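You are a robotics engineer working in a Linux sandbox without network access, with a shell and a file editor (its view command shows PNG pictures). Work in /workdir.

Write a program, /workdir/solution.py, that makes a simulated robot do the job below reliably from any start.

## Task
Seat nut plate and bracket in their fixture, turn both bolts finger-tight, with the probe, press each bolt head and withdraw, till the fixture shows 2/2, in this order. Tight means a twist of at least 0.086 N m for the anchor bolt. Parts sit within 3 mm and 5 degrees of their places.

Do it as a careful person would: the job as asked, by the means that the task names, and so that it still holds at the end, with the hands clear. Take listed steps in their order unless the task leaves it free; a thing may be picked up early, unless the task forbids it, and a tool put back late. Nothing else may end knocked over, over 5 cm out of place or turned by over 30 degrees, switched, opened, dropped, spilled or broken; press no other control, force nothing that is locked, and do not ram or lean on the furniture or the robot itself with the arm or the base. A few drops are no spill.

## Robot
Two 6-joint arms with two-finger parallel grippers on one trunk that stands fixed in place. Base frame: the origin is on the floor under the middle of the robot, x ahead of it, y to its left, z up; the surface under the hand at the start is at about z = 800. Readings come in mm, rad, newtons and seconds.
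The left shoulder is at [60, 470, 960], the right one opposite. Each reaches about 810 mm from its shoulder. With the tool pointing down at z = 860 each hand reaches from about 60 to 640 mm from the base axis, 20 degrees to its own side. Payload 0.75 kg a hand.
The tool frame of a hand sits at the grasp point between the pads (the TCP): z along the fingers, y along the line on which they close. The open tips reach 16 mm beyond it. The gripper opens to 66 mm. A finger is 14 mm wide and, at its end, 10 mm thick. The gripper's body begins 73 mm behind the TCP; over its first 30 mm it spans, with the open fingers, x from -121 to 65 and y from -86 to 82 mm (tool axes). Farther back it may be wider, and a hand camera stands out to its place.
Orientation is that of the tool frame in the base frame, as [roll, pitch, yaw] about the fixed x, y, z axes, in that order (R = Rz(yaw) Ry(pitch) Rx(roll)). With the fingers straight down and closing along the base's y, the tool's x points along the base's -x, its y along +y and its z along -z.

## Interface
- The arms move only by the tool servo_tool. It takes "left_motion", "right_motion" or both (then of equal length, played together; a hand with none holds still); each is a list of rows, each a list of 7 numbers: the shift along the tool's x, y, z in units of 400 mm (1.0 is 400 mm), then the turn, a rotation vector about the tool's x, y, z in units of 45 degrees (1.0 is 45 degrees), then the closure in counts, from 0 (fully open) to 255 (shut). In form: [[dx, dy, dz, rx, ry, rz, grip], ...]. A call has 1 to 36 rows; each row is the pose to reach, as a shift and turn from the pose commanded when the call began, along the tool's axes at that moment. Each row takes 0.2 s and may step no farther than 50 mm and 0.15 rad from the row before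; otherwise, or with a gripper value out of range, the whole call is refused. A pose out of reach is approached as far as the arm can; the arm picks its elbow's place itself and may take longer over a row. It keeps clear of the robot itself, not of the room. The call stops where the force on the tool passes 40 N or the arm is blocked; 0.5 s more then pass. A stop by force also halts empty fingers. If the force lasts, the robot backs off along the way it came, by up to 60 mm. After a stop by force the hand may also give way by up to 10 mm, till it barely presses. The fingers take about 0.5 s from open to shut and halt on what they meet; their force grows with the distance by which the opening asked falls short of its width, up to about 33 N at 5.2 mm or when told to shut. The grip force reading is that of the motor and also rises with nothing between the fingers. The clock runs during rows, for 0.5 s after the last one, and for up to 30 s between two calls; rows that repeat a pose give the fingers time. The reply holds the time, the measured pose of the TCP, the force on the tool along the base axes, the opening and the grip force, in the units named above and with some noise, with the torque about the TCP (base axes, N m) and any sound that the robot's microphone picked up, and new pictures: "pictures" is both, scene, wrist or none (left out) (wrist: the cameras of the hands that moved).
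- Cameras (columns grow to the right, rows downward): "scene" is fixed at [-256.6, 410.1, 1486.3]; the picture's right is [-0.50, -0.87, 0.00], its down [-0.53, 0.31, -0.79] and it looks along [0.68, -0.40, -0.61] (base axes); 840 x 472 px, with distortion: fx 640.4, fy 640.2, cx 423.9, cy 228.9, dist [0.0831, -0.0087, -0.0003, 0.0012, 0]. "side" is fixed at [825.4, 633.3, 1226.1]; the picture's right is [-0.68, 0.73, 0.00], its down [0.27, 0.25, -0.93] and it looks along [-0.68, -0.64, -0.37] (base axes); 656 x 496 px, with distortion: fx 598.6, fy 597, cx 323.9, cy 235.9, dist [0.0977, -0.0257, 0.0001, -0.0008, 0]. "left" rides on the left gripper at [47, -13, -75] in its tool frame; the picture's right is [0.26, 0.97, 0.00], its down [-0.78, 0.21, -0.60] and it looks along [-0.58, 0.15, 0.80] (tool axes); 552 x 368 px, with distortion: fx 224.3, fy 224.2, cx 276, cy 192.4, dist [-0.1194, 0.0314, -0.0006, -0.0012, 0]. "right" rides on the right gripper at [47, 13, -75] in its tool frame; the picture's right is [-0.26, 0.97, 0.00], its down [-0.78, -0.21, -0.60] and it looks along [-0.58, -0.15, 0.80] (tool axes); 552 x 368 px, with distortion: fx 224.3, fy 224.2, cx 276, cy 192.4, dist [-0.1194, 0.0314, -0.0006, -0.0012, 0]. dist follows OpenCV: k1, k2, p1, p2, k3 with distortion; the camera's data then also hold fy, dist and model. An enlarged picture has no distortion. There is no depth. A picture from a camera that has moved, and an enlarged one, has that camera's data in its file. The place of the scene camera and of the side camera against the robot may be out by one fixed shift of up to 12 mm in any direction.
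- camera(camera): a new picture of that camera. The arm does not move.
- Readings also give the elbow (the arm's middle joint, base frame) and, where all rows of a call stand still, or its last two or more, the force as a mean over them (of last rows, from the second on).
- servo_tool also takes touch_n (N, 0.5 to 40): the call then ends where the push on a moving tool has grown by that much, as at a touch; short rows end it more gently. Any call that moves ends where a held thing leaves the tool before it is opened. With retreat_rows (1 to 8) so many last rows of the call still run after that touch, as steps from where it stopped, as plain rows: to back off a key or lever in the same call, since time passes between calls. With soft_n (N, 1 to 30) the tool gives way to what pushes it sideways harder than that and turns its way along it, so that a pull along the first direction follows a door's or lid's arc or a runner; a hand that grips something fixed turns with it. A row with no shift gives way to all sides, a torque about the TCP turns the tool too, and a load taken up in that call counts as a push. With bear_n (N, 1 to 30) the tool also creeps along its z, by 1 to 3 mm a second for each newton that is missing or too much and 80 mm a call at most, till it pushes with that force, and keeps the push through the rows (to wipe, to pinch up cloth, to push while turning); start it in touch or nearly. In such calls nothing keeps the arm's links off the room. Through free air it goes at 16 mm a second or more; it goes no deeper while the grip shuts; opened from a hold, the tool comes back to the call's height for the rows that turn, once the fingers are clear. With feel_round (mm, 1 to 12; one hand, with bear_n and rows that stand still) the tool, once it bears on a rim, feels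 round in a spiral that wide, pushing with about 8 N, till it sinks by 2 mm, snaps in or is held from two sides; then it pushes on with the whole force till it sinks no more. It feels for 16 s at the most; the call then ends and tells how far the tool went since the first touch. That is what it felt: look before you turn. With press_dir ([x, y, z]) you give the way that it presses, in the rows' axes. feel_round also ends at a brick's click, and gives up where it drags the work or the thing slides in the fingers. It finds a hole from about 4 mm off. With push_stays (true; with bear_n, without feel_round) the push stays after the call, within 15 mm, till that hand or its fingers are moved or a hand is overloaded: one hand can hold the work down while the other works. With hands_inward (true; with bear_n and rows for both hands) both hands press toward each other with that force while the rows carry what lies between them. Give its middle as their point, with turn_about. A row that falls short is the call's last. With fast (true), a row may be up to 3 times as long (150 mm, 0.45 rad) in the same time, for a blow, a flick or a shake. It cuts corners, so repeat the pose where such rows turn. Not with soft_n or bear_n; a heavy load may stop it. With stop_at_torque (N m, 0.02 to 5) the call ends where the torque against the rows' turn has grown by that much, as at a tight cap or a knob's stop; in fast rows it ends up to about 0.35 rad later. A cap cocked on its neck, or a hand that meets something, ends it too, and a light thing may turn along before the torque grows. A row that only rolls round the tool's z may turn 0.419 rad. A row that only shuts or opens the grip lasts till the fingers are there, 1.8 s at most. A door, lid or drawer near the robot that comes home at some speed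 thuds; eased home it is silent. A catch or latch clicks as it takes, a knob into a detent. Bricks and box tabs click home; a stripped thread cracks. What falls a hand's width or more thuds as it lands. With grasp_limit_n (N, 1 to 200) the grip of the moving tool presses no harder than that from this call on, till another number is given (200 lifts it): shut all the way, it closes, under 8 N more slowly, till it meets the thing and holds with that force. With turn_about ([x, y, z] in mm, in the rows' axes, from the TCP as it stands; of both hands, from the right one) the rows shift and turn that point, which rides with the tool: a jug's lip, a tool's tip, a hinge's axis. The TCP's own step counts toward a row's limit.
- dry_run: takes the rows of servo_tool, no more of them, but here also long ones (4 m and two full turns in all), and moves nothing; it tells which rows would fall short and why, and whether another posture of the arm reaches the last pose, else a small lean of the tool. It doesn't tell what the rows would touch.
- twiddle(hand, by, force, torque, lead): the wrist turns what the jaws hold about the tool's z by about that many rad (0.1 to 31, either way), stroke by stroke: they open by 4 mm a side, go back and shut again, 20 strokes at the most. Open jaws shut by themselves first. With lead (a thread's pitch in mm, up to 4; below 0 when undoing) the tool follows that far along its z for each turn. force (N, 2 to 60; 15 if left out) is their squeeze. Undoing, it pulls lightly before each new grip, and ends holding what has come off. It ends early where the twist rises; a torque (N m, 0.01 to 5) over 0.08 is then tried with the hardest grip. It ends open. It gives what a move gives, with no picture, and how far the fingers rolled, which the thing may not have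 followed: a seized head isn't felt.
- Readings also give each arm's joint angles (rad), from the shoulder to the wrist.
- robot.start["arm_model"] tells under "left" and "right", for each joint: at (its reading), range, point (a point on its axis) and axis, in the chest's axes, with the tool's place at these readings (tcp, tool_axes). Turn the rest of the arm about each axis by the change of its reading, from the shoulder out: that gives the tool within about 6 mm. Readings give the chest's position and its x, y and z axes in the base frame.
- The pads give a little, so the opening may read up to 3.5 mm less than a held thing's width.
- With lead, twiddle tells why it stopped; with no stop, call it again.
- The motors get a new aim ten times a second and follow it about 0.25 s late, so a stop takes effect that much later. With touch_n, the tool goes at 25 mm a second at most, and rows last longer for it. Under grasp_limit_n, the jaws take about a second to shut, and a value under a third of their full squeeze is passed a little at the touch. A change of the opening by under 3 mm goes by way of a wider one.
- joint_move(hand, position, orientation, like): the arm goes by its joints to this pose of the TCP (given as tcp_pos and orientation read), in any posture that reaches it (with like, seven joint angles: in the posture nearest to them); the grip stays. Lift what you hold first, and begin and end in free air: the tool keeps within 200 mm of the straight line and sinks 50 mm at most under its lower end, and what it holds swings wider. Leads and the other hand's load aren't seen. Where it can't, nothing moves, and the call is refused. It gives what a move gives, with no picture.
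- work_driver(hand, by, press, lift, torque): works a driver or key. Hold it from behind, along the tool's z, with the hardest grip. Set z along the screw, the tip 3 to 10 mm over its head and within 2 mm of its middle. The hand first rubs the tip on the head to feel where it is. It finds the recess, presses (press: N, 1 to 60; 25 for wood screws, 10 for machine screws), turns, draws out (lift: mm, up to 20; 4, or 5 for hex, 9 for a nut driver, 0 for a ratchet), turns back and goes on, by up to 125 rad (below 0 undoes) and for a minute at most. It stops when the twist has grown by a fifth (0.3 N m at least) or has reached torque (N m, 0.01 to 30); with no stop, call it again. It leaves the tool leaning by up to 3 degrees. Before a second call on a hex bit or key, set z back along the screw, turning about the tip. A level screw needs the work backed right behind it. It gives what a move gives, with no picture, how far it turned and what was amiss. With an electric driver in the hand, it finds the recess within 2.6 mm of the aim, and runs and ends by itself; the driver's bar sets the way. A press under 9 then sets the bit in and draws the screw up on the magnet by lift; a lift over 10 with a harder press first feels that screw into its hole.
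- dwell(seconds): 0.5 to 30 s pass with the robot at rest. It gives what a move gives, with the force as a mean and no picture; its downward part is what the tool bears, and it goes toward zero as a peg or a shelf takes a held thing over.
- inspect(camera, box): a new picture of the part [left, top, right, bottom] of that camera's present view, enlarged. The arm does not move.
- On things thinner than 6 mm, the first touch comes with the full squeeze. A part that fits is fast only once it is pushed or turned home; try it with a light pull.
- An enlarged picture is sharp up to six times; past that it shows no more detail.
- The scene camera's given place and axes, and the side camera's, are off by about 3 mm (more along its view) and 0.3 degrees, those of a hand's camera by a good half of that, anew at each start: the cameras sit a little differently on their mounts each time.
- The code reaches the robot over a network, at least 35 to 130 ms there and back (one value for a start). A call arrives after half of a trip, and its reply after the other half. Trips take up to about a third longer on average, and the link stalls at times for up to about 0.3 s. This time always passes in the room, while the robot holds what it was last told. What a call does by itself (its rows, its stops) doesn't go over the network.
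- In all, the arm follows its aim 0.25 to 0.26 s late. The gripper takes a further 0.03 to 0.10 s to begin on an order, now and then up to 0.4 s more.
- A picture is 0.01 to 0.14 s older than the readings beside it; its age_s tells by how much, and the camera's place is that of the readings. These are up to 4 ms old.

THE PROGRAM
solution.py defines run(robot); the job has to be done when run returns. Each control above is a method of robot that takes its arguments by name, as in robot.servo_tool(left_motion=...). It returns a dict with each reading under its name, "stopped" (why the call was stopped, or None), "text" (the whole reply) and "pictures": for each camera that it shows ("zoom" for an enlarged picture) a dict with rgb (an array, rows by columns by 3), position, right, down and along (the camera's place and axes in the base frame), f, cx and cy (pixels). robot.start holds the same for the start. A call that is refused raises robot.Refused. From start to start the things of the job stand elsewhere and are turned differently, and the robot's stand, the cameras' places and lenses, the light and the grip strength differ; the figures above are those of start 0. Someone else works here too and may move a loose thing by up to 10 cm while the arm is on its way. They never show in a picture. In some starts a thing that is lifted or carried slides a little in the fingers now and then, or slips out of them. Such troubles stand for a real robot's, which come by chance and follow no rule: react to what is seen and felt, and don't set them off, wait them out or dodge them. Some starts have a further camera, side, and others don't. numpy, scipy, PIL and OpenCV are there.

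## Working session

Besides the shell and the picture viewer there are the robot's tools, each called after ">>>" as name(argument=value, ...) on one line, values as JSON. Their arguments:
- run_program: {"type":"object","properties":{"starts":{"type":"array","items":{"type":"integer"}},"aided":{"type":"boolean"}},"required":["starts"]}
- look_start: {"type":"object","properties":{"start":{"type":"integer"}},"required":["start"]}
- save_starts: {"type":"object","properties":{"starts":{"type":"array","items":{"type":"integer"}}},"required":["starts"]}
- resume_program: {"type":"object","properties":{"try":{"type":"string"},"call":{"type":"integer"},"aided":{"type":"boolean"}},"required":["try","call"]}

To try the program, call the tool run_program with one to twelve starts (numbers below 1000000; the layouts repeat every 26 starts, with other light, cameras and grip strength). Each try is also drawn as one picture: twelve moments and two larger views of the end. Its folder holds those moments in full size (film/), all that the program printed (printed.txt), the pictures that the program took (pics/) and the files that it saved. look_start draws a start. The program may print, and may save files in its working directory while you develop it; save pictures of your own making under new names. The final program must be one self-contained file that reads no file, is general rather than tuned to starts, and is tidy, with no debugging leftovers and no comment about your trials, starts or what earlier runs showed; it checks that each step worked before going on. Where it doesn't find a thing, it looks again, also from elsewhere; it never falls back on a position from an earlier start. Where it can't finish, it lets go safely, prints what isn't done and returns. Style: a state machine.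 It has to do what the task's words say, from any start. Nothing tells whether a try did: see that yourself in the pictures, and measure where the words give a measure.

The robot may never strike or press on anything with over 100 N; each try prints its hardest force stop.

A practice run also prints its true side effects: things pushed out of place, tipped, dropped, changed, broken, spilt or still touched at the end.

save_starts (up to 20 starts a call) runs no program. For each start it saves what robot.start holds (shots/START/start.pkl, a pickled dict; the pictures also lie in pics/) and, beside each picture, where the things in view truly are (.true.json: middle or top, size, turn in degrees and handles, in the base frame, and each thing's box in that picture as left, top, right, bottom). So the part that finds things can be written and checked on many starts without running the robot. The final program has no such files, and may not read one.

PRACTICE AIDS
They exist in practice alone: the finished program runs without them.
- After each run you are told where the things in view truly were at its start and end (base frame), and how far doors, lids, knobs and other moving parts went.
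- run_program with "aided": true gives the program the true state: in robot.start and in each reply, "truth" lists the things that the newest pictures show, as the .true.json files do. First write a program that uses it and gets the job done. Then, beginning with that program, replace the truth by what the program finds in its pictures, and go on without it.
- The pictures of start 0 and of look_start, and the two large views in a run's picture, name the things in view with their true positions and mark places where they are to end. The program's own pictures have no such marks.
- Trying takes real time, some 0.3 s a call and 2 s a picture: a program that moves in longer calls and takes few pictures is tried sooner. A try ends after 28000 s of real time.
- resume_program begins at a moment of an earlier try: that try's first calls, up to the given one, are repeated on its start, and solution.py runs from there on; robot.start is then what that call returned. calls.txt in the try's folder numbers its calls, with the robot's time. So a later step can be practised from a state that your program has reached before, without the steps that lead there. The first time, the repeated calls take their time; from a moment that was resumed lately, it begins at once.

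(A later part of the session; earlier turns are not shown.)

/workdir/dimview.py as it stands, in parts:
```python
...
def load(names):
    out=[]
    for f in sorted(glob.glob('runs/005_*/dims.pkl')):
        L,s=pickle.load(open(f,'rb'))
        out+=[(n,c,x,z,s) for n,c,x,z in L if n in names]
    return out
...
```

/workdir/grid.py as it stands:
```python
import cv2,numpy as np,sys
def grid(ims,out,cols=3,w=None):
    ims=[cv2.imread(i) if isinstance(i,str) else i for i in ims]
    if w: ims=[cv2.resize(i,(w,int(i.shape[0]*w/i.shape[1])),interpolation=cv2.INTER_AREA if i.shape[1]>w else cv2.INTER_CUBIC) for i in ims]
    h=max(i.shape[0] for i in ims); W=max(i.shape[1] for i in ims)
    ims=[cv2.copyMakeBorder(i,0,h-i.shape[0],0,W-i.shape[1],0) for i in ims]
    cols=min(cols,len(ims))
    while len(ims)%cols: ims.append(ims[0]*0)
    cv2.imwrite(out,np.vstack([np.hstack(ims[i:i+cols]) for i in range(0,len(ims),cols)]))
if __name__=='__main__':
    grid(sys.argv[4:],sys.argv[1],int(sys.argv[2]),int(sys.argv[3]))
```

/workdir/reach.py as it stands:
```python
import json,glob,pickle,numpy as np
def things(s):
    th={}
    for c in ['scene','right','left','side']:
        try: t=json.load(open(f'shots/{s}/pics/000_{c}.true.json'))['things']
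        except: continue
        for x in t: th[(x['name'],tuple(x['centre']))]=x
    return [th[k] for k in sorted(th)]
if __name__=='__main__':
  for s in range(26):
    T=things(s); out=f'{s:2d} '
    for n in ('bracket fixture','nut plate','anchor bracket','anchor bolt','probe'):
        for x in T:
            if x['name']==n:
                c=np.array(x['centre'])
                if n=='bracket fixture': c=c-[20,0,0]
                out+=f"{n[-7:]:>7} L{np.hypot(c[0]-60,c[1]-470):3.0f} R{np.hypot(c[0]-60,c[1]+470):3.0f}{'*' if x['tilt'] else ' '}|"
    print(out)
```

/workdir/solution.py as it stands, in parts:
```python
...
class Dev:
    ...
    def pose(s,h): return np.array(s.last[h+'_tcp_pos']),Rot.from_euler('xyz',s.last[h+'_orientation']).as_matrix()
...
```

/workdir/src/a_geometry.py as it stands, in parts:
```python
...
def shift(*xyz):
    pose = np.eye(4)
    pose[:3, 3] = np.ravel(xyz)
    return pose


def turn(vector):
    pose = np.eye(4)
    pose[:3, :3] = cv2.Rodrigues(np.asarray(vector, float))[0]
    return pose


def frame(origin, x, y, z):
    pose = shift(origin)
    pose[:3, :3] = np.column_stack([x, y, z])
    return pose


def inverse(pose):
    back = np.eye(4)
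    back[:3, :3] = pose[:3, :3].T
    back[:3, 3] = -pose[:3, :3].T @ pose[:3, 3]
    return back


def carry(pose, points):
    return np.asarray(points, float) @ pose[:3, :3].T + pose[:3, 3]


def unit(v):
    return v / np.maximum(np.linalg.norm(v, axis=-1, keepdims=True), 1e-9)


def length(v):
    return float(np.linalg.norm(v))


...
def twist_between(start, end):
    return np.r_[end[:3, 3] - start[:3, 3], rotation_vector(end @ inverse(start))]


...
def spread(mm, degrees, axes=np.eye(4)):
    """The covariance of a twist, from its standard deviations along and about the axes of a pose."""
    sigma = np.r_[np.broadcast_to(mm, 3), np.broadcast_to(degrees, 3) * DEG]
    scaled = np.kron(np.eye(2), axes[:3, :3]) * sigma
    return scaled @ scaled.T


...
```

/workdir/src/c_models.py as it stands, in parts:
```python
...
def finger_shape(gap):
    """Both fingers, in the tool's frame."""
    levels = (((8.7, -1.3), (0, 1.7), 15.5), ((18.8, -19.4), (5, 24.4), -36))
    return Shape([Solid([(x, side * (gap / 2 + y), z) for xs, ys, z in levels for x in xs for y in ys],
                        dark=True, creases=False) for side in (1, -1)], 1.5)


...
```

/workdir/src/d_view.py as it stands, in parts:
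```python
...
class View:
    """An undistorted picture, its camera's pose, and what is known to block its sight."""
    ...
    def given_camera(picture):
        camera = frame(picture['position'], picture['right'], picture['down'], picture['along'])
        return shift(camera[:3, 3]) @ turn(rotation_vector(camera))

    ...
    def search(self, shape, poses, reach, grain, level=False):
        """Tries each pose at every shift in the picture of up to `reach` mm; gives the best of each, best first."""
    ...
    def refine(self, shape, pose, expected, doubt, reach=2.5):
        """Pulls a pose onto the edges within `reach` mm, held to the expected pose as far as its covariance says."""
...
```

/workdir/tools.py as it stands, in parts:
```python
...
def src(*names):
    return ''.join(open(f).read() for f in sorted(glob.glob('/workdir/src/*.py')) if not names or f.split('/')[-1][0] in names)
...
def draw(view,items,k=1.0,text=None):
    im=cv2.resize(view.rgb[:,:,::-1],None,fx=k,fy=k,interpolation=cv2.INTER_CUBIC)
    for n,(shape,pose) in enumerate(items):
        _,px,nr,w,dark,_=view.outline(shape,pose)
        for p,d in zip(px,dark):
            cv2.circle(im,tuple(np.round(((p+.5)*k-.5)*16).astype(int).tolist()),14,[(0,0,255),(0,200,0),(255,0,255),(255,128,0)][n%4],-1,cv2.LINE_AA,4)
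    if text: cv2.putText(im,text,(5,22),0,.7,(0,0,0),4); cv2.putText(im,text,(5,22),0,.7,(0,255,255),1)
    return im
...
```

```bash
cd /workdir && cat > t1.py <<'E'
from tools import *
exec(src('a','b','c','d'))
from reach import things
def tcp(last,h): return frame(last[h+'_tcp_pos'],*Rotation.from_euler('xyz',last[h+'_orientation']).as_matrix().T)
log=pickle.load(open('runs/004_start22/log.pkl','rb'))
F=shift(358,140,800); ims=[]
for l in log:
    r=l['reply']
    p=r.get('pictures',{}).get('zoom')
    if p is None or p['f']>300: continue
    T=tcp(l['last'],'left')
    v=View(p,blockers=[(finger_shape(66),T,2)])
    f=v.search(FIXTURE,[F@turn(Z*a*DEG) for a in (-6,-3,0,3,6)],30,2.)[0]
    f=v.refine(FIXTURE,f.pose,F,spread(20,6),6); f=v.refine(FIXTURE,f.pose,F,spread(20,6),2.5)
    W=F@inverse(f.pose)
    Tt=W@T
    tw=twist_between(T,Tt); q=np.array(l['last']['left_joint angles'])
    az=-q[0]; Rr=turn(Z*az)[:3,:3]
    C=np.linalg.inv(f.information+np.linalg.inv(spread(20,6)))
    print(q.round(2),'%.2f %.2f'%(f.support,f.seen),'radial,tang,z',(Rr.T@tw[:3]).round(1),'rot',(Rr.T@tw[3:]/DEG).round(2),'sd',np.sqrt(np.diag(C))[:3].round(2),(np.sqrt(np.diag(C))[3:]/DEG).round(2))
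    ims.append(draw(v,[(FIXTURE,f.pose)],1))
grid(ims,'v/a.png',3,552)
E
python t1.py
```

```text
[ 0.85 -0.    0.    1.59  0.    1.55  0.84] 0.76 0.85 radial,tang,z [ 2.5 -2.6  3.9] rot [-0.44 -0.3   2.93] sd [0.35 0.35 1.05] [0.64 0.82 0.25]
[ 0.89  0.09  0.    1.64 -0.    1.4   0.89] 0.70 0.88 radial,tang,z [ 3.1 -0.8  2.2] rot [-0.93 -0.05  3.03] sd [0.31 0.3  0.81] [0.6  0.77 0.23]
[0.96 0.2  0.   1.7  0.   1.22 0.96] 0.76 0.84 radial,tang,z [ 0.7 -2.2 -1.1] rot [-0.05 -1.29  3.06] sd [0.32 0.29 0.41] [0.44 0.56 0.23]
[ 1.2   0.03  0.    1.78 -0.53  1.19  1.36] 0.72 0.78 radial,tang,z [ 0.3 -1.9  0.9] rot [-0.84 -2.14  2.11] sd [0.47 0.26 0.56] [0.45 0.55 0.31]
[ 0.84  0.01  0.    1.7  -0.    1.44  0.05] 0.71 0.91 radial,tang,z [ 3.6 -3.8  3.2] rot [-0.39  0.14  3.1 ] sd [0.38 0.38 0.86] [0.57 0.68 0.27]
[ 0.84  0.01  0.    1.69 -0.    1.44 -0.73] 0.74 0.94 radial,tang,z [-0.2 -4.9  1.5] rot [-0.16 -0.64  3.02] sd [0.32 0.29 0.86] [0.45 0.63 0.21]
[ 0.92  0.28  0.    1.25  0.    1.6  -0.66] 0.77 0.84 radial,tang,z [-0.3 -6.1  0.3] rot [ 0.01 -0.8   2.89] sd [0.28 0.31 0.94] [0.51 0.48 0.25]
[0.96 0.42 0.   1.06 0.   1.67 0.96] 0.76 0.93 radial,tang,z [-2.2 -3.9  0.9] rot [ 0.03 -1.59  2.84] sd [0.27 0.36 1.03] [0.58 0.69 0.21]
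[0.96 0.42 0.   1.05 0.   1.67 2.  ] 0.74 0.98 radial,tang,z [-2.5 -6.6  1.3] rot [ 0.84 -1.51  2.78] sd [0.33 0.31 1.  ] [0.47 0.55 0.23]
[ 0.95  0.19  0.    1.42 -0.    1.56  0.94] 0.70 0.96 radial,tang,z [ 1.5 -0.9  1.8] rot [-0.82 -0.52  2.87] sd [0.33 0.33 0.93] [0.6  0.73 0.25]
[ 0.98  0.23  0.    1.8  -0.    1.1   0.98] 0.80 0.79 radial,tang,z [ 2.3 -1.8 -1.2] rot [-0.19 -0.69  3.31] sd [0.36 0.27 0.33] [0.35 0.45 0.24]
```

View /workdir/v/a.png

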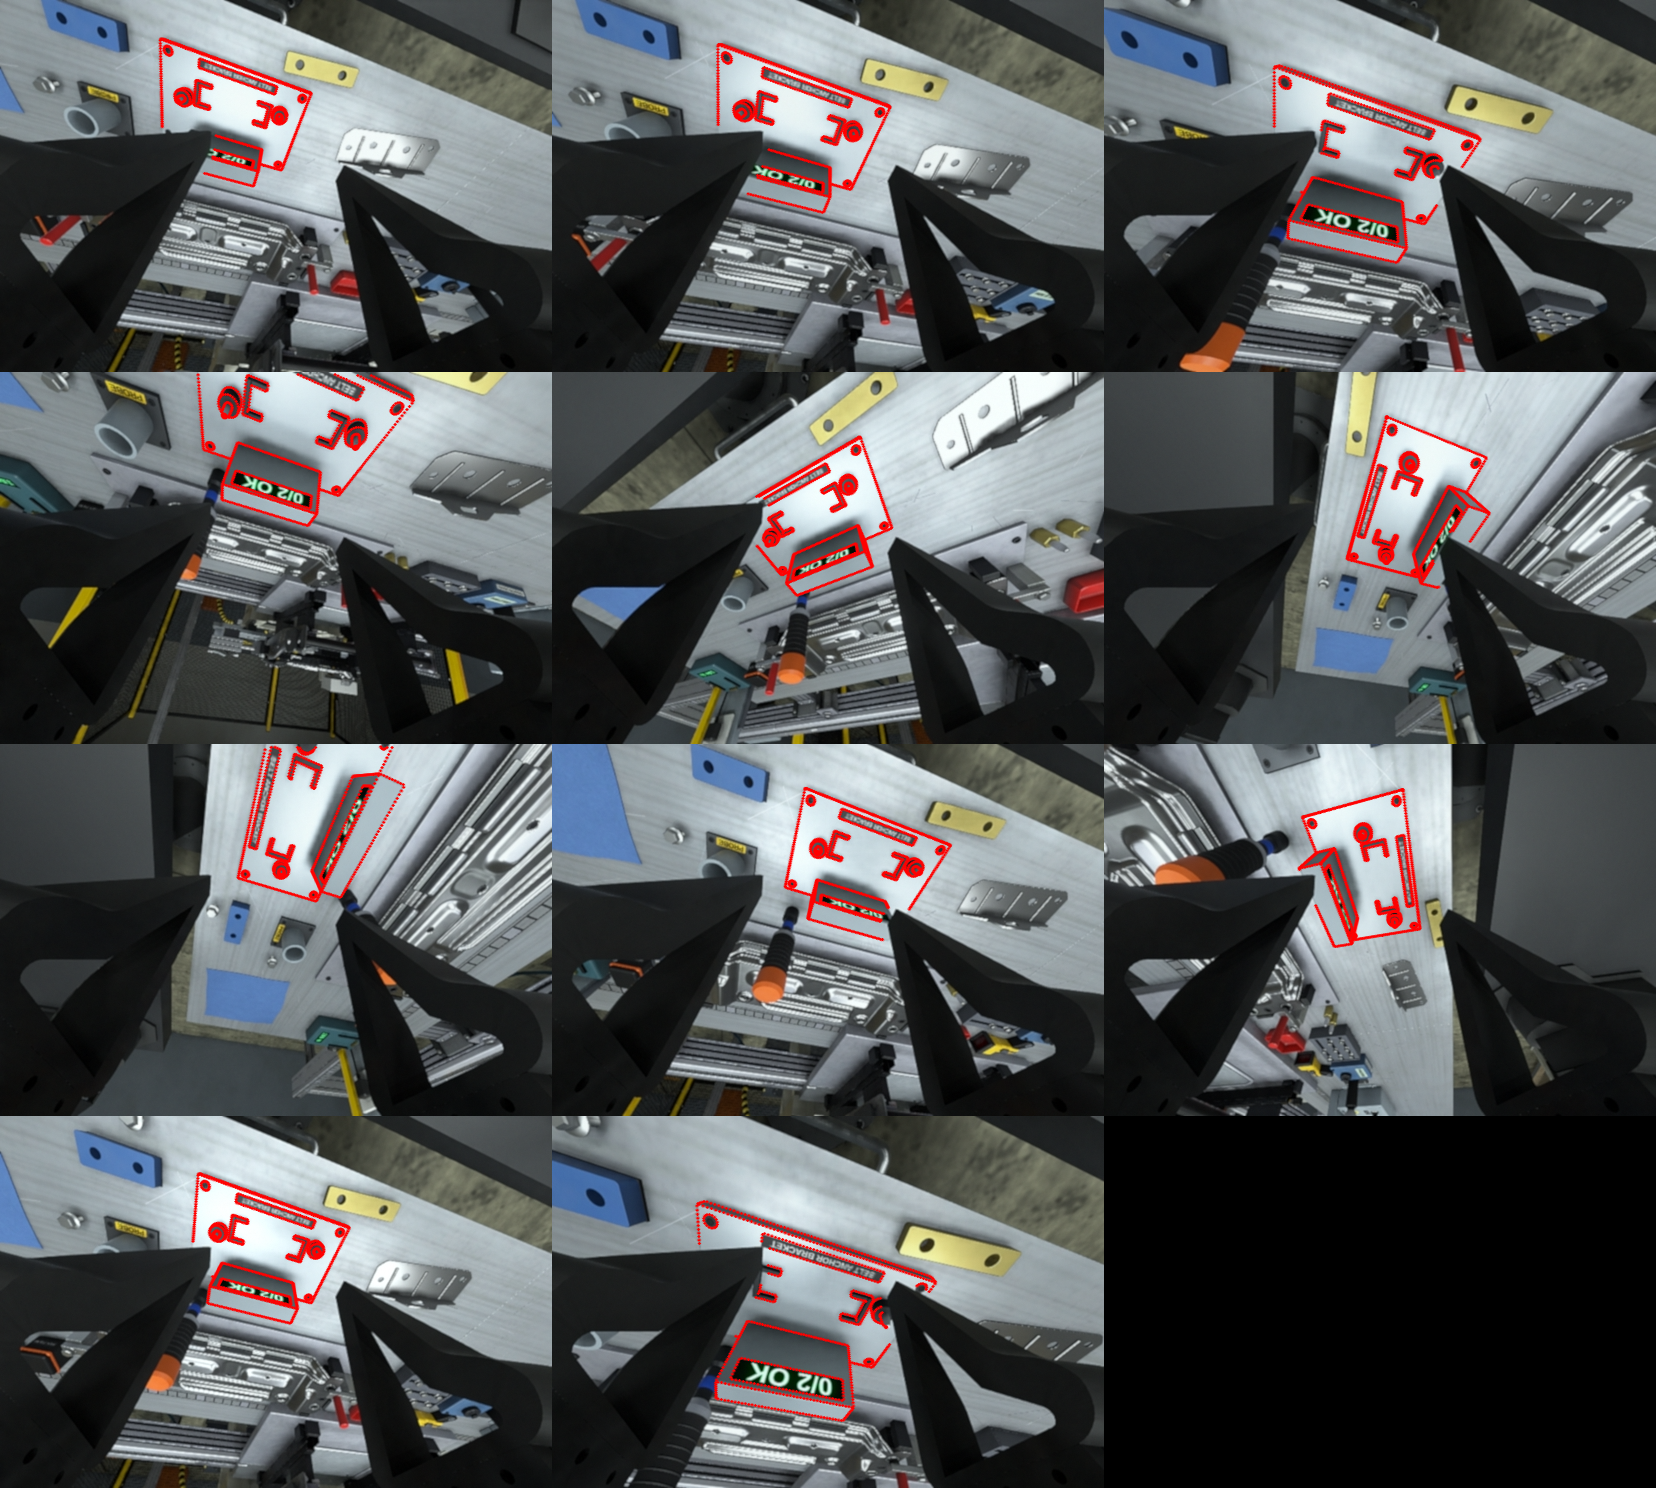

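```bash
cd /workdir && cat > t2.py <<'E'
from tools import *
exec(src('a'))
def tcp(last,h): return frame(last[h+'_tcp_pos'],*Rotation.from_euler('xyz',last[h+'_orientation']).as_matrix().T)
for s in range(0,40,3):
    d=pickle.load(open(f'shots/{s}/start.pkl','rb'))
    m=d['arm_model']['left']; P=np.array(m['point']); A=np.array(m['axis'])
    print(s,d['chest position'],d['chest axes'][0],P[1],length(P[3]-P[1]).__round__(1),length(P[5]-P[3]).__round__(1),length(m['tcp']-P[5]).__round__(1), (np.arccos(unit(P[3]-P[1])[2])-m['at'][1]).round(4), d['left_tcp_pos'],d['right_tcp_pos'])
def fk(q,h,L=(305.94,300,199.7)):
    s=-1 if h=='left' else 1
    return shift(60,-470*s,960)@turn(Z*s*q[0])@turn(Y*(q[1]+.1974))@shift(0,0,L[0])@turn(Y*(q[3]-.1974))@turn(Z*s*q[4])@shift(0,0,L[1])@turn(Y*q[5])@turn(Z*s*q[6])@shift(0,0,L[2])
log=pickle.load(open('runs/004_start22/log.pkl','rb'))
E=np.array([twist_between(fk(l['last']['left_joint angles'],'left'),tcp(l['last'],'left')) for l in log if l['tag']])
print(E.mean(0),E.std(0))
E
python t2.py; python - <<'E'
import sys; sys.path.insert(0,'/workdir')
import os; os.chdir('/workdir')
from reach import things
import numpy as np
for s in range(26):
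    c=[x for x in things(s) if x['name']=='bracket fixture'][0]['centre']
    print(s,c[:2],[(int(np.hypot(c[0]-17.8-60,c[1]+y-470)),int(np.hypot(c[0]-17.8-60,c[1]+y+470))) for y in (30,-30)],end=' | ')
E
```

```text
0 [0.1, 0.0, 960.0] [1.0, -0.0002, 0.0] [ 60. 470.   0.] 305.8 300.0 199.7 0.1958 [303.2, 288.4, 1174.9] [290.0, 2.6, 1046.7]
3 [-0.0, 0.1, 960.0] [1.0, -0.0002, 0.0] [ 60. 470.   0.] 305.8 300.0 199.7 0.1961 [274.2, 224.9, 1150.0] [289.3, -19.5, 1047.3]
6 [-0.0, 0.1, 960.0] [1.0, -0.0002, 0.0] [ 60. 470.   0.] 305.9 300.0 199.7 0.1959 [334.2, 117.3, 1048.4] [271.6, -101.2, 1081.7]
9 [0.2, 0.0, 959.9] [1.0, -0.0002, 0.0] [ 60. 470.   0.] 305.8 300.0 199.7 0.1959 [312.9, 166.1, 1095.0] [283.3, -62.9, 1048.5]
12 [-0.1, -0.1, 959.9] [1.0, -0.0002, 0.0] [ 60. 470.   0.] 305.8 300.0 199.8 0.1959 [282.5, 65.3, 1048.9] [363.9, -302.0, 1072.6]
15 [0.1, -0.1, 959.9] [1.0, -0.0002, 0.0] [ 60. 470.   0.] 305.9 300.0 199.7 0.196 [290.2, 9.9, 1048.3] [324.1, -265.3, 1113.2]
18 [0.1, -0.0, 959.8] [1.0, 0.0, 0.0] [ 60. 470.   0.] 305.9 299.9 199.7 0.196 [312.0, 167.0, 1049.2] [282.2, -65.3, 1048.4]
21 [0.1, 0.0, 960.0] [1.0, 0.0, 0.0] [ 60. 470.   0.] 305.9 300.0 199.7 0.1959 [264.3, 120.0, 1102.4] [268.8, -108.7, 1071.0]
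24 [0.0, 0.0, 959.9] [1.0, -0.0002, 0.0] [ 60. 470.   0.] 305.8 300.0 199.7 0.196 [278.8, 219.8, 1159.2] [282.5, -65.1, 1047.7]
27 [-0.2, -0.1, 960.1] [1.0, 0.0, 0.0] [ 60. 470.   0.] 305.9 300.1 199.7 0.1959 [267.3, 113.0, 1097.3] [269.3, -108.2, 1076.3]
30 [-0.0, 0.0, 960.1] [1.0, -0.0002, 0.0] [ 60. 470.   0.] 305.9 300.0 199.8 0.1959 [288.7, 206.2, 1110.7] [286.4, -45.9, 1068.6]
33 [-0.1, -0.1, 960.1] [1.0, -0.0002, 0.0] [ 60. 470.   0.] 305.8 300.0 199.7 0.196 [275.4, 92.7, 1111.0] [311.6, -168.1, 1083.8]
36 [0.1, -0.0, 960.0] [1.0, -0.0002, 0.0] [ 60. 470.   0.] 305.9 299.9 199.7 0.3053 [273.3, 317.0, 1173.4] [290.2, -6.2, 1047.1]
39 [0.1, 0.0, 960.0] [1.0, 0.0, 0.0] [ 60. 470.   0.] 305.8 300.0 199.7 0.1958 [267.9, 110.9, 1096.1] [322.4, -146.4, 1049.3]
[-2.18417310e-01  3.88802719e-01  6.62773703e-02 -7.47136175e-05
 -1.03924267e-03  4.81635808e-04] [0.26431677 0.23775476 0.26976054 0.00107023 0.00088419 0.00071476]
0 [358.0, 140.0] [(410, 698), (456, 644)] | 1 [408.0, -10.0] [(558, 590), (607, 542)] | 2 [407.0, -10.0] [(557, 590), (607, 541)] | 3 [358.0, 40.0] [(488, 608), (538, 555)] | 4 [358.0, 90.0] [(448, 653), (496, 599)] | 5 [358.0, 40.0] [(488, 608), (538, 555)] | 6 [458.0, 40.0] [(551, 660), (596, 612)] | 7 [357.0, -60.0] [(572, 521), (625, 471)] | 8 [358.0, 140.0] [(410, 698), (456, 644)] | 9 [358.0, 90.0] [(448, 653), (496, 599)] | 10 [358.0, 240.0] [(344, 791), (382, 735)] | 11 [358.0, -10.0] [(530, 564), (581, 513)] | 12 [357.0, -10.0] [(529, 563), (581, 512)] | 13 [457.0, -10.0] [(588, 619), (635, 573)] | 14 [358.0, 140.0] [(410, 698), (456, 644)] | 15 [357.0, -160.0] [(661, 439), (716, 395)] | 16 [407.0, -210.0] [(728, 438), (782, 401)] | 17 [458.0, -60.0] [(628, 581), (676, 537)] | 18 [358.0, 40.0] [(488, 608), (538, 555)] | 19 [357.0, -160.0] [(661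, 439), (716, 395)] | 20 [357.0, -160.0] [(661, 439), (716, 395)] | 21 [358.0, 90.0] [(448, 653), (496, 599)] | 22 [358.0, 140.0] [(410, 698), (456, 644)] | 23 [358.0, 90.0] [(448, 653), (496, 599)] | 24 [458.0, 40.0] [(551, 660), (596, 612)] | 25 [358.0, 140.0] [(410, 698), (456, 644)] | 
```

```bash
cd /workdir && python - <<'E'
import pickle,numpy as np
log=pickle.load(open('runs/006_start4/log.pkl','rb'))
for l in log[:3]+log[-4:]:
    print(l['tag'],[k for k in l['reply'] if not k.startswith(('left','right'))]); print('\n'.join(x for x in l['reply']['text'].split('\n') if not x.startswith(('left_','right_','chest')))); print(l['cmd']['left'][0],l['last']['left_tcp_pos'])
log=pickle.load(open('runs/004_start22/log.pkl','rb'))
print(set(x for l in log for x in l['reply']['text'].split('\n') if not x.startswith(('left_','right_','chest','t:'))))
E
```

```text
go ['stopped', 'text', 't', 'chest position', 'chest axes', 'pictures']
t: 3.1
right joints allow a turn about the tool's z of: [2.793, -3.316]
[ 275.7  223.6 1136.8] [275.7, 223.7, 1136.7]
go ['stopped', 'text', 't', 'chest position', 'chest axes', 'pictures']
t: 6.5
left joints allow a turn about the tool's z of: [2.443, -3.491]
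[ 330.  620. 1060.] [327.0, 617.2, 1057.0]
go ['stopped', 'text', 't', 'chest position', 'chest axes', 'pictures']
t: 8.6
left joints allow a turn about the tool's z of: [2.443, -3.491]
[330. 620. 900.] [330.4, 619.7, 901.3]
go ['stopped', 'text', 't', 'chest position', 'chest axes', 'pictures']
t: 34.6
left joints allow a turn about the tool's z of: [2.443, -3.491]
[330. 620. 850.] [333.2, 618.2, 850.0]
touch ['stopped', 'text', 't', 'chest position', 'chest axes', 'stopped in row 20 (left hand)', 'pictures']
t: 39.2
left joints allow a turn about the tool's z of: [2.443, -3.491]
stopped in row 20 (left hand): the force on the tool changed by as much as was asked; the commanded pose now lies on the row's line, as far along as the tool got
[330. 620. 790.] [332.9, 618.3, 815.9]
touch ['stopped', 'text', '2.50 times; it has an f, cx and cy of its own', 'pictures']
2.50 times; it has an f, cx and cy of its own
[332.9 618.3 815.9] [332.9, 618.3, 815.9]
go ['stopped', 'text', 't', 'chest position', 'chest axes', 'pictures']
t: 42.3
left joints allow a turn about the tool's z of: [2.443, -3.491]
[330. 620. 900.] [327.3, 618.5, 890.8]
{"left joints allow a turn about the tool's z of: [5.061, -1.047]", "left joints allow a turn about the tool's z of: [4.014, -2.094]", '1.79 times; it has an f, cx and cy of its own', "left joints allow a turn about the tool's z of: [2.269, -3.665]", "left joints allow a turn about the tool's z of: [4.014, -1.92]", "left joints allow a turn about the tool's z of: [3.84, -2.094]", "right joints allow a turn about the tool's z of: [2.443, -3.665]", "left joints allow a turn about the tool's z of: [2.967, -2.967]", '0.89 times; it has an f, cx and cy of its own', 'taken', "left joints allow a turn about the tool's z of: [4.363, -1.571]"}
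```

```bash
cd /workdir && cat > src/e_linkage.py <<'E'


# ---------------------------------------------------------------- one arm's links and joints

class Linkage:
    """Shoulder turn, shoulder lift, elbow, forearm roll, wrist bend and tool roll; the elbow points up."""
    UPPER, FORE, HAND, KINK = 305.85, 300.0, 199.7, 0.196

    def __init__(self, start, side):
        model = start['arm_model'][side]
        self.shoulder = np.round(np.add(start['chest position'], model['point'][1]))
        self.low, self.high = np.delete(model['range'], 2, axis=0).T

    def frames(self, q):
        """For each joint a frame whose origin lies on its axis, and last the tool's."""
        steps = (turn(Z * q[0]), turn(Y * (q[1] + self.KINK)), shift(Z * self.UPPER) @ turn(Y * (q[2] - self.KINK)),
                 turn(Z * q[3]), shift(Z * self.FORE) @ turn(Y * q[4]), turn(Z * q[5]), shift(Z * self.HAND))
        return list(itertools.accumulate(steps, np.matmul, initial=shift(self.shoulder)))[1:]

    def tool(self, q):
        return self.frames(q)[-1]

    def jacobian(self, q):
        *joints, tool = self.frames(q)
        axes = np.array([joint[:3, column] for joint, column in zip(joints, (2, 1, 1, 2, 1, 2))])
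        return np.c_[np.cross(axes, [tool[:3, 3] - joint[:3, 3] for joint in joints]), axes].T

    def wrist(self, pose):
        return pose[:3, 3] - self.HAND * pose[:3, 2]

    def spare_reach(self, pose):
        return self.UPPER + self.FORE - length(self.wrist(pose) - self.shoulder)

    def solve(self, pose):
        """The joint angles for a pose; with the arm stretched toward it if it is too far."""
        x, y, z = self.wrist(pose) - self.shoulder
        span = np.sqrt(x * x + y * y + z * z)
        bend = np.arccos(np.clip((span ** 2 - self.UPPER ** 2 - self.FORE ** 2) / (2 * self.UPPER * self.FORE), -1, 1))
        heading = np.arctan2(y, x)
        lift = np.arctan2(np.hypot(x, y), z) - np.arctan2(self.FORE * np.sin(bend), self.UPPER + self.FORE * np.cos(bend))
        rest = (turn(Z * heading) @ turn(Y * (lift + bend)))[:3, :3].T @ pose[:3, :3]
        return np.array([heading, lift - self.KINK, bend + self.KINK, np.arctan2(rest[1, 2], rest[0, 2]),
                         np.arccos(np.clip(rest[2, 2], -1, 1)), np.arctan2(rest[2, 1], -rest[2, 0])])
E
cat > prog.py <<'E'
import pickle
DOWN=np.diag([-1.,1,-1,1])
def tcp(last,h): return frame(last[h+'_tcp_pos'],*Rotation.from_euler('xyz',last[h+'_orientation']).as_matrix().T)
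class D:
    def __init__(s,robot):
        s.r=robot; s.last=dict(robot.start); s.cmd={h:tcp(s.last,h) for h in('left','right')}; s.log=[]
    def go(s,h,T,hold=0,tag='',step=40):
        tw=twist_between(np.eye(4),inverse(s.cmd[h])@T); n=int(max(1,np.ceil(length(tw[:3])/step),np.ceil(length(tw[3:])/.13)))
        rows=[[*map(float,tw[:3]*k/n/400),*map(float,tw[3:]*k/n/(np.pi/4)),0] for k in range(1,n+1)]; rows+=rows[-1:]*hold
        r=s.r.servo_tool(**{h+'_motion':rows}); s.last.update(r); s.cmd[h]=T
        s.log.append(dict(tag=tag,h=h,cmd=T,read=tcp(r,h),t=r['t'],stopped=r['stopped'],q=r[h+'_joint angles'],F=r[h+'_force'],M=r[h+'_moment']))
    def look(s,h,F,mount):
        cam=s.log[-1]['read']@mount; p=carry(inverse(cam),carry(F,FIXTURE.corners)); px=224*p[:,:2]/np.maximum(p[:,2:],20)+[276,190]
        b=np.clip([*(px.min(0)-25),*(px.max(0)+25)],0,[552,368,552,368])
        s.log[-1]['pic']=s.r.inspect(camera=h,box=[int(x) for x in b])['pictures']['zoom']
def run(robot):
    d=D(robot); c=[x for x in robot.start['truth'] if x['name']=='bracket fixture'][0]['centre']; F=shift(c[0],c[1],800)
    h,o,sg=('left','right',-1) if c[1]>0 else ('right','left',1)
    mount=inverse(tcp(robot.start,h))@View.given_camera(robot.start['pictures'][h])
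    L=Linkage(robot.start,h)
    d.go(o,shift(0,0,max(0,1100-d.cmd[o][2,3]))@d.cmd[o]); d.go(o,shift(280,420*sg,1100)@DOWN)
    d.go(h,shift(c[0]-70,c[1]+sg*-60,1030)@DOWN,hold=2)
    d.log[-1]['fingers']=robot.inspect(camera=h,box=[170,90,380,230])['pictures']['zoom']
    rng=np.random.default_rng(1)
    for k in range(22):
        for _ in range(500):
            T=F@shift(rng.uniform(-100,0),rng.uniform(-80,80),rng.uniform(200,230))@turn(Z*rng.uniform(-2,2))@DOWN@turn([rng.uniform(-.25,.25),rng.uniform(-.4,.15),0])
            q=L.solve(T); cam=T@mount; p=carry(inverse(cam),F[:3,3])
            if L.spare_reach(T)>15 and abs(q[5])<2.5 and abs(q[5]-L.solve(d.cmd[h])[5])<2 and abs(p[0]/p[2])<.4 and -.65<p[1]/p[2]<-.2: break
        d.go(h,T,hold=1,tag='far'); d.look(h,F,mount)
    T=F@shift(-60,0,110)@DOWN
    d.go(h,shift(0,0,100)@T); d.go(h,T,hold=2); q0=L.solve(T)
    for k in range(16):
        d.go(h,L.tool(q0+rng.choice([-1,1],6)*rng.uniform(.6,1,6)*[.02,.02,.025,.05,.05,.06]),hold=0,tag='near'); d.look(h,F,mount)
        if k%4==0:
            for j in range(3): d.go(h,d.cmd[h],tag='creep')
    d.go(h,T,hold=2)
    for j in range(6):
        for a in list(range(1,7))+list(range(5,-7,-1))+list(range(-5,1)):
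            d.go(h,L.tool(q0+np.eye(6)[j]*a*[.004,.004,.004,.008,.008,.008][j]),tag=f'j{j}')
    pickle.dump(dict(log=d.log,F=F,mount=mount,start={k:v for k,v in robot.start.items() if k!='pictures'}),open('log.pkl','wb'))
E
cat > mk.py <<'E'
import sys
from tools import src
names=sys.argv[1] if len(sys.argv)>1 else ''
open('solution.py','w').write(src(*names)+''.join('\n'+open(f).read() for f in sys.argv[2:]))
E
python mk.py abcde prog.py; python - <<'E'
import os; os.chdir('/workdir')
from tools import *
exec(src(*'abcde'))
d=pickle.load(open('shots/0/start.pkl','rb'))
def tcp(last,h): return frame(last[h+'_tcp_pos'],*Rotation.from_euler('xyz',last[h+'_orientation']).as_matrix().T)
for h in('left','right'):
    L=Linkage(d,h); T=tcp(d,h); q=L.solve(T); print(q.round(3),d[h+'_joint angles'],twist_between(L.tool(q),T).round(6))
    print(np.abs(np.array([twist_between(L.tool(q),L.tool(q+1e-6*e))/1e-6 for e in np.eye(6)]).T-L.jacobian(q)).max())
import reach
for s in (4,22,20,15,19,9): print(s,[(x['name'],x['centre']) for x in reach.things(s) if x['name'] in('probe','bracket fixture')])
E
```

```text
[-6.410e-01 -1.110e-01  1.307e+00 -1.000e-03  1.953e+00 -6.400e-01] [0.641, -0.112, 0.0, 1.307, 0.002, 1.955, 0.641] [0. 0. 0. 0. 0. 0.]
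0.00012167278703145712
[1.118 0.756 0.443 0.    1.958 1.116] [1.117, 0.759, 0.0, 0.436, 0.002, 1.962, 1.117] [ 0.  0.  0. -0.  0.  0.]
0.00023637918602048558
4 [('bracket fixture', [358.0, 90.0, 844.0]), ('probe', [465.0, -19.0, 890.0])]
22 [('bracket fixture', [358.0, 140.0, 844.0]), ('probe', [472.0, 56.0, 890.0])]
20 [('bracket fixture', [357.0, -160.0, 844.0]), ('probe', [479.0, -186.0, 890.0])]
15 [('bracket fixture', [357.0, -160.0, 844.0]), ('probe', [496.0, -262.0, 890.0])]
19 [('bracket fixture', [357.0, -160.0, 844.0]), ('probe', [270.0, -16.0, 890.0])]
9 [('bracket fixture', [358.0, 90.0, 844.0]), ('probe', [305.0, -189.0, 890.0])]
```

>>> run_program(starts=[4,9,15,20,22,21], aided=true)

```text
start 4: the program ran to its end; ended at 217 s after 239 calls; force stops 0; side effects: none; picture: runs/007_start4/film.png
truly, at the start (base frame, mm): nut plate middle [286.0, 319.0, 807.0], turned -140.0 degrees; anchor bracket middle [422.0, 347.0, 819.0], turned -121.0 degrees; anchor bolt middle [349.0, -42.0, 813.0], turned 124.0 degrees; anchor bolt middle [249.0, -2.0, 813.0], turned 80.0 degrees; probe middle [465.0, -19.0, 890.0], turned -140.0 degrees; bracket fixture middle [358.0, 90.0, 844.0], turned -90.0 degrees; bolt block middle [305.0, -100.0, 811.0], turned -90.0 degrees; right nest clamp middle [605.0, -151.0, 882.0], turned to 0.0 degrees (shut 0.0, open 100.0); shop rag middle [373.0, -342.0, 801.0]; right bench drawer middle [390.0, 50.0, 677.0], slid to 0.0 (shut 0.0, open 330.0); left nest clamp middle [605.0, 331.0, 882.0], turned to 0.0 degrees (shut 0.0, open 100.0); seat pan middle [630.0, 90.0, 843.0], turned -90.0 degrees
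truly, at the end (base frame, mm): nut plate middle [286.0, 319.0, 807.0], turned -140.0 degrees; anchor bracket middle [422.0, 347.0, 819.0], turned -121.0 degrees; anchor bolt middle [349.0, -42.0, 813.0], turned 124.0 degrees; anchor bolt middle [249.0, -2.0, 813.0], turned 80.0 degrees; probe middle [465.0, -19.0, 890.0], turned -140.0 degrees; bracket fixture middle [358.0, 90.0, 844.0], turned -90.0 degrees; bolt block middle [305.0, -100.0, 811.0], turned -90.0 degrees; right bench drawer middle [390.0, 50.0, 677.0], slid to 0.0 (shut 0.0, open 330.0); shop rag middle [373.0, -342.0, 801.0]; seat pan middle [630.0, 90.0, 843.0], turned -90.0 degrees; right nest clamp middle [605.0, -151.0, 882.0], turned to 0.0 degrees (shut 0.0, open 100.0); left nest clamp middle [605.0, 331.0, 882.0], turned to 0.0 degrees (shut 0.0, open 100.0); alignment pin middle [545.0, 400.0, 827.0], turned -70.0 degrees; alignment pin middle [545.0, 435.0, 827.0], turned -90.0 degrees
truly, parts that move: right nest clamp turns from 0 (shut) to 100 (open) degrees: 0 at the start, 0 to 0 on the way, 0 at the end; right bench drawer slides from 0 (shut) to 330 (open) mm: 0 at the start, 0 to 0 on the way, 0 at the end; left nest clamp turns from 0 (shut) to 100 (open) degrees: 0 at the start, 0 to 0 on the way, 0 at the end

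start 9: the program ran to its end; ended at 197 s after 239 calls; force stops 0; side effects: none; picture: runs/007_start9/film.png
truly, at the start (base frame, mm): nut plate middle [268.0, 202.0, 807.0], turned -83.0 degrees; anchor bracket middle [430.0, 368.0, 819.0], turned -103.0 degrees; anchor bolt middle [474.0, 122.0, 813.0], turned -17.0 degrees; anchor bolt middle [366.0, -65.0, 813.0], turned 150.0 degrees; probe middle [305.0, -189.0, 890.0], turned 141.0 degrees; bracket fixture middle [358.0, 90.0, 844.0], turned -90.0 degrees; bolt block middle [305.0, -100.0, 811.0], turned -90.0 degrees; right nest clamp middle [605.0, -151.0, 882.0], turned to 0.0 degrees (shut 0.0, open 100.0); shop rag middle [373.0, -342.0, 801.0]; left nest clamp middle [605.0, 331.0, 882.0], turned to 0.0 degrees (shut 0.0, open 100.0); right bench drawer middle [390.0, 50.0, 677.0], slid to 0.0 (shut 0.0, open 330.0); seat pan middle [630.0, 90.0, 843.0], turned -90.0 degrees; alignment pin middle [545.0, 400.0, 827.0], turned -70.0 degrees; alignment pin middle [545.0, 435.0, 827.0], turned -90.0 degrees
truly, at the end (base frame, mm): nut plate middle [268.0, 202.0, 807.0], turned -83.0 degrees; anchor bracket middle [430.0, 368.0, 819.0], turned -103.0 degrees; anchor bolt middle [474.0, 122.0, 813.0], turned -17.0 degrees; anchor bolt middle [366.0, -65.0, 813.0], turned 150.0 degrees; probe middle [305.0, -189.0, 890.0], turned 141.0 degrees; bracket fixture middle [358.0, 90.0, 844.0], turned -90.0 degrees; bolt block middle [305.0, -100.0, 811.0], turned -90.0 degrees; right bench drawer middle [390.0, 50.0, 677.0], slid to 0.0 (shut 0.0, open 330.0); shop rag middle [373.0, -342.0, 801.0]; seat pan middle [630.0, 90.0, 843.0], turned -90.0 degrees; left nest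 clamp middle [605.0, 331.0, 882.0], turned to 0.0 degrees (shut 0.0, open 100.0); right nest clamp middle [605.0, -151.0, 882.0], turned to 0.0 degrees (shut 0.0, open 100.0); alignment pin middle [545.0, 400.0, 827.0], turned -70.0 degrees; alignment pin middle [545.0, 435.0, 827.0], turned -90.0 degrees
truly, parts that move: right nest clamp turns from 0 (shut) to 100 (open) degrees: 0 at the start, 0 to 0 on the way, 0 at the end; left nest clamp turns from 0 (shut) to 100 (open) degrees: 0 at the start, 0 to 0 on the way, 0 at the end; right bench drawer slides from 0 (shut) to 330 (open) mm: 0 at the start, 0 to 0 on the way, 0 at the end

start 15: the program ran to its end; ended at 200 s after 239 calls; force stops 0; side effects: none; picture: runs/007_start15/film.png
truly, at the start (base frame, mm): nut plate middle [467.0, 163.0, 807.0], turned 1.0 degrees; anchor bracket middle [431.0, -1.0, 819.0], turned 124.0 degrees; anchor bolt middle [359.0, -304.0, 813.0], turned 170.0 degrees; anchor bolt middle [501.0, -173.0, 813.0], turned 24.0 degrees; probe middle [496.0, -262.0, 890.0], turned -19.0 degrees; bracket fixture middle [357.0, -160.0, 844.0], turned -90.0 degrees; bolt block middle [305.0, -350.0, 811.0], turned -90.0 degrees; left nest clamp middle [605.0, 81.0, 882.0], turned to 0.0 degrees (shut 0.0, open 100.0); alignment pin middle [545.0, 150.0, 827.0], turned -70.0 degrees; alignment pin middle [545.0, 185.0, 827.0], turned -90.0 degrees; right nest clamp middle [605.0, -401.0, 882.0], turned to 0.0 degrees (shut 0.0, open 100.0); flange bolt middle [545.0, 265.0, 826.0], turned -44.0 degrees; seat pan middle [629.0, -160.0, 843.0], turned -90.0 degrees; right bench drawer middle [390.0, -200.0, 677.0], slid to 0.0 (shut 0.0, open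 330.0); flange bolt middle [580.0, 265.0, 826.0], turned 25.0 degrees
truly, at the end (base frame, mm): nut plate middle [467.0, 163.0, 807.0], turned 1.0 degrees; anchor bracket middle [431.0, -1.0, 819.0], turned 124.0 degrees; anchor bolt middle [359.0, -304.0, 813.0], turned 170.0 degrees; anchor bolt middle [501.0, -173.0, 813.0], turned 24.0 degrees; probe middle [496.0, -262.0, 890.0], turned -19.0 degrees; bracket fixture middle [357.0, -160.0, 844.0], turned -90.0 degrees; bolt block middle [305.0, -350.0, 811.0], turned -90.0 degrees; right bench drawer middle [390.0, -200.0, 677.0], slid to 0.0 (shut 0.0, open 330.0); seat pan middle [629.0, -160.0, 843.0], turned -90.0 degrees; flange bolt middle [545.0, 355.0, 826.0], turned -90.0 degrees; flange bolt middle [545.0, 310.0, 826.0], turned -67.0 degrees; direction switch middle [614.0, 590.0, 1075.0], slid to 0.0 (shut 0.0, open 12.0); right nest clamp middle [605.0, -401.0, 882.0], turned to 0.0 degrees (shut 0.0, open 100.0); flange bolt middle [545.0, 265.0, 826.0], turned -44.0 degrees; left nest clamp middle [605.0, 81.0, 882.0], turned to 0.0 degrees (shut 0.0, open 100.0); flange bolt middle [580.0, 355.0, 826.0], turned -21.0 degrees
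truly, parts that move: left nest clamp turns from 0 (shut) to 100 (open) degrees: 0 at the start, 0 to 0 on the way, 0 at the end; right nest clamp turns from 0 (shut) to 100 (open) degrees: 0 at the start, 0 to 0 on the way, 0 at the end; right bench drawer slides from 0 (shut) to 330 (open) mm: 0 at the start, 0 to 0 on the way, 0 at the end; direction switch slides from 0 (shut) to 12 (open) mm: 0 at the start, 0 to 0 on the way, 0 at the end; test bolt turns from 0 (shut) to 790 (open) degrees: 0 at the start, 0 to 0 on the way, 0 at the end

start 20: the program ran to its end; ended at 206 s after 239 calls; force stops 0; side effects: none; picture: runs/007_start20/film.png
truly, at the start (base frame, mm): nut plate middle [330.0, 68.0, 807.0], turned 84.0 degrees; anchor bracket middle [421.0, 86.0, 819.0], turned 108.0 degrees; anchor bolt middle [364.0, -429.0, 813.0], turned -13.0 degrees; anchor bolt middle [264.0, -73.0, 813.0], turned 1.0 degrees; probe middle [479.0, -186.0, 890.0], turned 109.0 degrees; bracket fixture middle [357.0, -160.0, 844.0], turned -90.0 degrees; bolt block middle [305.0, -350.0, 811.0], turned -90.0 degrees; right nest clamp middle [605.0, -401.0, 882.0], turned to 0.0 degrees (shut 0.0, open 100.0); left nest clamp middle [605.0, 81.0, 882.0], turned to 0.0 degrees (shut 0.0, open 100.0); alignment pin middle [545.0, 150.0, 827.0], turned -70.0 degrees; alignment pin middle [545.0, 185.0, 827.0], turned -90.0 degrees; shop rag middle [373.0, -592.0, 801.0]; flange bolt middle [545.0, 265.0, 826.0], turned -44.0 degrees; seat pan middle [629.0, -160.0, 843.0], turned -90.0 degrees; flange bolt middle [580.0, 265.0, 826.0], turned 25.0 degrees; flange bolt middle [545.0, 310.0, 826.0], turned -67.0 degrees
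truly, at the end (base frame, mm): nut plate middle [330.0, 68.0, 807.0], turned 84.0 degrees; anchor bracket middle [421.0, 86.0, 819.0], turned 108.0 degrees; anchor bolt middle [364.0, -429.0, 813.0], turned -13.0 degrees; anchor bolt middle [264.0, -73.0, 813.0], turned 1.0 degrees; probe middle [479.0, -186.0, 890.0], turned 109.0 degrees; bracket fixture middle [357.0, -160.0, 844.0], turned -90.0 degrees; bolt block middle [305.0, -350.0, 811.0], turned -90.0 degrees; right bench drawer middle [390.0, -200.0, 677.0], slid to 0.0 (shut 0.0, open 330.0); seat pan middle [629.0, -160.0, 843.0], turned -90.0 degrees; direction switch middle [614.0, 590.0, 1075.0], slid to 0.0 (shut 0.0, open 12.0); flange bolt middle [545.0, 355.0, 826.0], turned -90.0 degrees; right nest clamp middle [605.0, -401.0, 882.0], turned to 0.0 degrees (shut 0.0, open 100.0); left nest clamp middle [605.0, 81.0, 882.0], turned to 0.0 degrees (shut 0.0, open 100.0); flange bolt middle [545.0, 310.0, 826.0], turned -67.0 degrees; battery pack middle [620.0, 620.0, 1119.0], turned -90.0 degrees; test bolt middle [600.0, 475.0, 856.0], turned to 0.0 degrees (shut 0.0, open 790.0)
truly, parts that move: right nest clamp turns from 0 (shut) to 100 (open) degrees: 0 at the start, 0 to 0 on the way, 0 at the end; left nest clamp turns from 0 (shut) to 100 (open) degrees: 0 at the start, 0 to 0 on the way, 0 at the end; direction switch slides from 0 (shut) to 12 (open) mm: 0 at the start, 0 to 0 on the way, 0 at the end; test bolt turns from 0 (shut) to 790 (open) degrees: 0 at the start, 0 to 0 on the way, 0 at the end; right bench drawer slides from 0 (shut) to 330 (open) mm: 0 at the start, 0 to 0 on the way, 0 at the end

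start 22: the program ran to its end; ended at 197 s after 239 calls; force stops 0; side effects: none; picture: runs/007_start22/film.png
truly, at the start (base frame, mm): nut plate middle [260.0, 245.0, 807.0], turned -84.0 degrees; anchor bracket middle [335.0, 411.0, 819.0], turned -80.0 degrees; anchor bolt middle [261.0, -34.0, 813.0], turned -26.0 degrees; anchor bolt middle [396.0, -122.0, 813.0], turned 107.0 degrees; probe middle [472.0, 56.0, 890.0], turned -11.0 degrees; bracket fixture middle [358.0, 140.0, 844.0], turned -90.0 degrees; bolt block middle [305.0, -50.0, 811.0], turned -90.0 degrees; shop rag middle [373.0, -292.0, 801.0]; right nest clamp middle [605.0, -101.0, 882.0], turned to 0.0 degrees (shut 0.0, open 100.0); right bench drawer middle [390.0, 100.0, 677.0], slid to 0.0 (shut 0.0, open 330.0)
truly, at the end (base frame, mm): nut plate middle [260.0, 245.0, 807.0], turned -84.0 degrees; anchor bracket middle [335.0, 411.0, 819.0], turned -80.0 degrees; anchor bolt middle [261.0, -34.0, 813.0], turned -26.0 degrees; anchor bolt middle [396.0, -122.0, 813.0], turned 107.0 degrees; probe middle [472.0, 56.0, 890.0], turned -11.0 degrees; bracket fixture middle [358.0, 140.0, 844.0], turned -90.0 degrees; bolt block middle [305.0, -50.0, 811.0], turned -90.0 degrees; right bench drawer middle [390.0, 100.0, 677.0], slid to 0.0 (shut 0.0, open 330.0); shop rag middle [373.0, -292.0, 801.0]; seat pan middle [630.0, 140.0, 843.0], turned -90.0 degrees; right nest clamp middle [605.0, -101.0, 882.0], turned to 0.0 degrees (shut 0.0, open 100.0); left nest clamp middle [605.0, 381.0, 882.0], turned to 0.0 degrees (shut 0.0, open 100.0); alignment pin middle [545.0, 450.0, 827.0], turned -70.0 degrees; alignment pin middle [545.0, 485.0, 827.0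], turned -90.0 degrees
truly, parts that move: right nest clamp turns from 0 (shut) to 100 (open) degrees: 0 at the start, 0 to 0 on the way, 0 at the end; right bench drawer slides from 0 (shut) to 330 (open) mm: 0 at the start, 0 to 0 on the way, 0 at the end; left nest clamp turns from 0 (shut) to 100 (open) degrees: 0 at the start, 0 to 0 on the way, 0 at the end

start 21: the program ran to its end; ended at 201 s after 239 calls; force stops 0; side effects: none; picture: runs/007_start21/film.png
truly, at the start (base frame, mm): nut plate middle [292.0, 252.0, 807.0], turned 35.0 degrees; anchor bracket middle [354.0, 353.0, 819.0], turned -11.0 degrees; anchor bolt middle [471.0, 116.0, 813.0], turned 3.0 degrees; anchor bolt middle [376.0, -180.0, 813.0], turned 150.0 degrees; probe middle [290.0, -182.0, 890.0], turned 22.0 degrees; bracket fixture middle [358.0, 90.0, 844.0], turned -90.0 degrees; bolt block middle [305.0, -100.0, 811.0], turned -90.0 degrees; shop rag middle [373.0, -342.0, 801.0]; right nest clamp middle [605.0, -151.0, 882.0], turned to 0.0 degrees (shut 0.0, open 100.0); right bench drawer middle [390.0, 50.0, 677.0], slid to 0.0 (shut 0.0, open 330.0)
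truly, at the end (base frame, mm): nut plate middle [292.0, 252.0, 807.0], turned 35.0 degrees; anchor bracket middle [354.0, 353.0, 819.0], turned -11.0 degrees; anchor bolt middle [471.0, 116.0, 813.0], turned 3.0 degrees; anchor bolt middle [376.0, -180.0, 813.0], turned 150.0 degrees; probe middle [290.0, -182.0, 890.0], turned 22.0 degrees; bracket fixture middle [358.0, 90.0, 844.0], turned -90.0 degrees; bolt block middle [305.0, -100.0, 811.0], turned -90.0 degrees; right bench drawer middle [390.0, 50.0, 677.0], slid to 0.0 (shut 0.0, open 330.0); shop rag middle [373.0, -342.0, 801.0]; seat pan middle [629.0, 90.0, 843.0], turned -90.0 degrees; left nest clamp middle [605.0, 331.0, 882.0], turned to 0.0 degrees (shut 0.0, open 100.0); right nest clamp middle [605.0, -151.0, 882.0], turned to 0.0 degrees (shut 0.0, open 100.0); alignment pin middle [545.0, 400.0, 827.0], turned -70.0 degrees; alignment pin middle [545.0, 435.0, 827.0], turned -90.0 degrees
truly, parts that move: right nest clamp turns from 0 (shut) to 100 (open) degrees: 0 at the start, 0 to 0 on the way, 0 at the end; right bench drawer slides from 0 (shut) to 330 (open) mm: 0 at the start, 0 to 0 on the way, 0 at the end; left nest clamp turns from 0 (shut) to 100 (open) degrees: 0 at the start, 0 to 0 on the way, 0 at the end
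```

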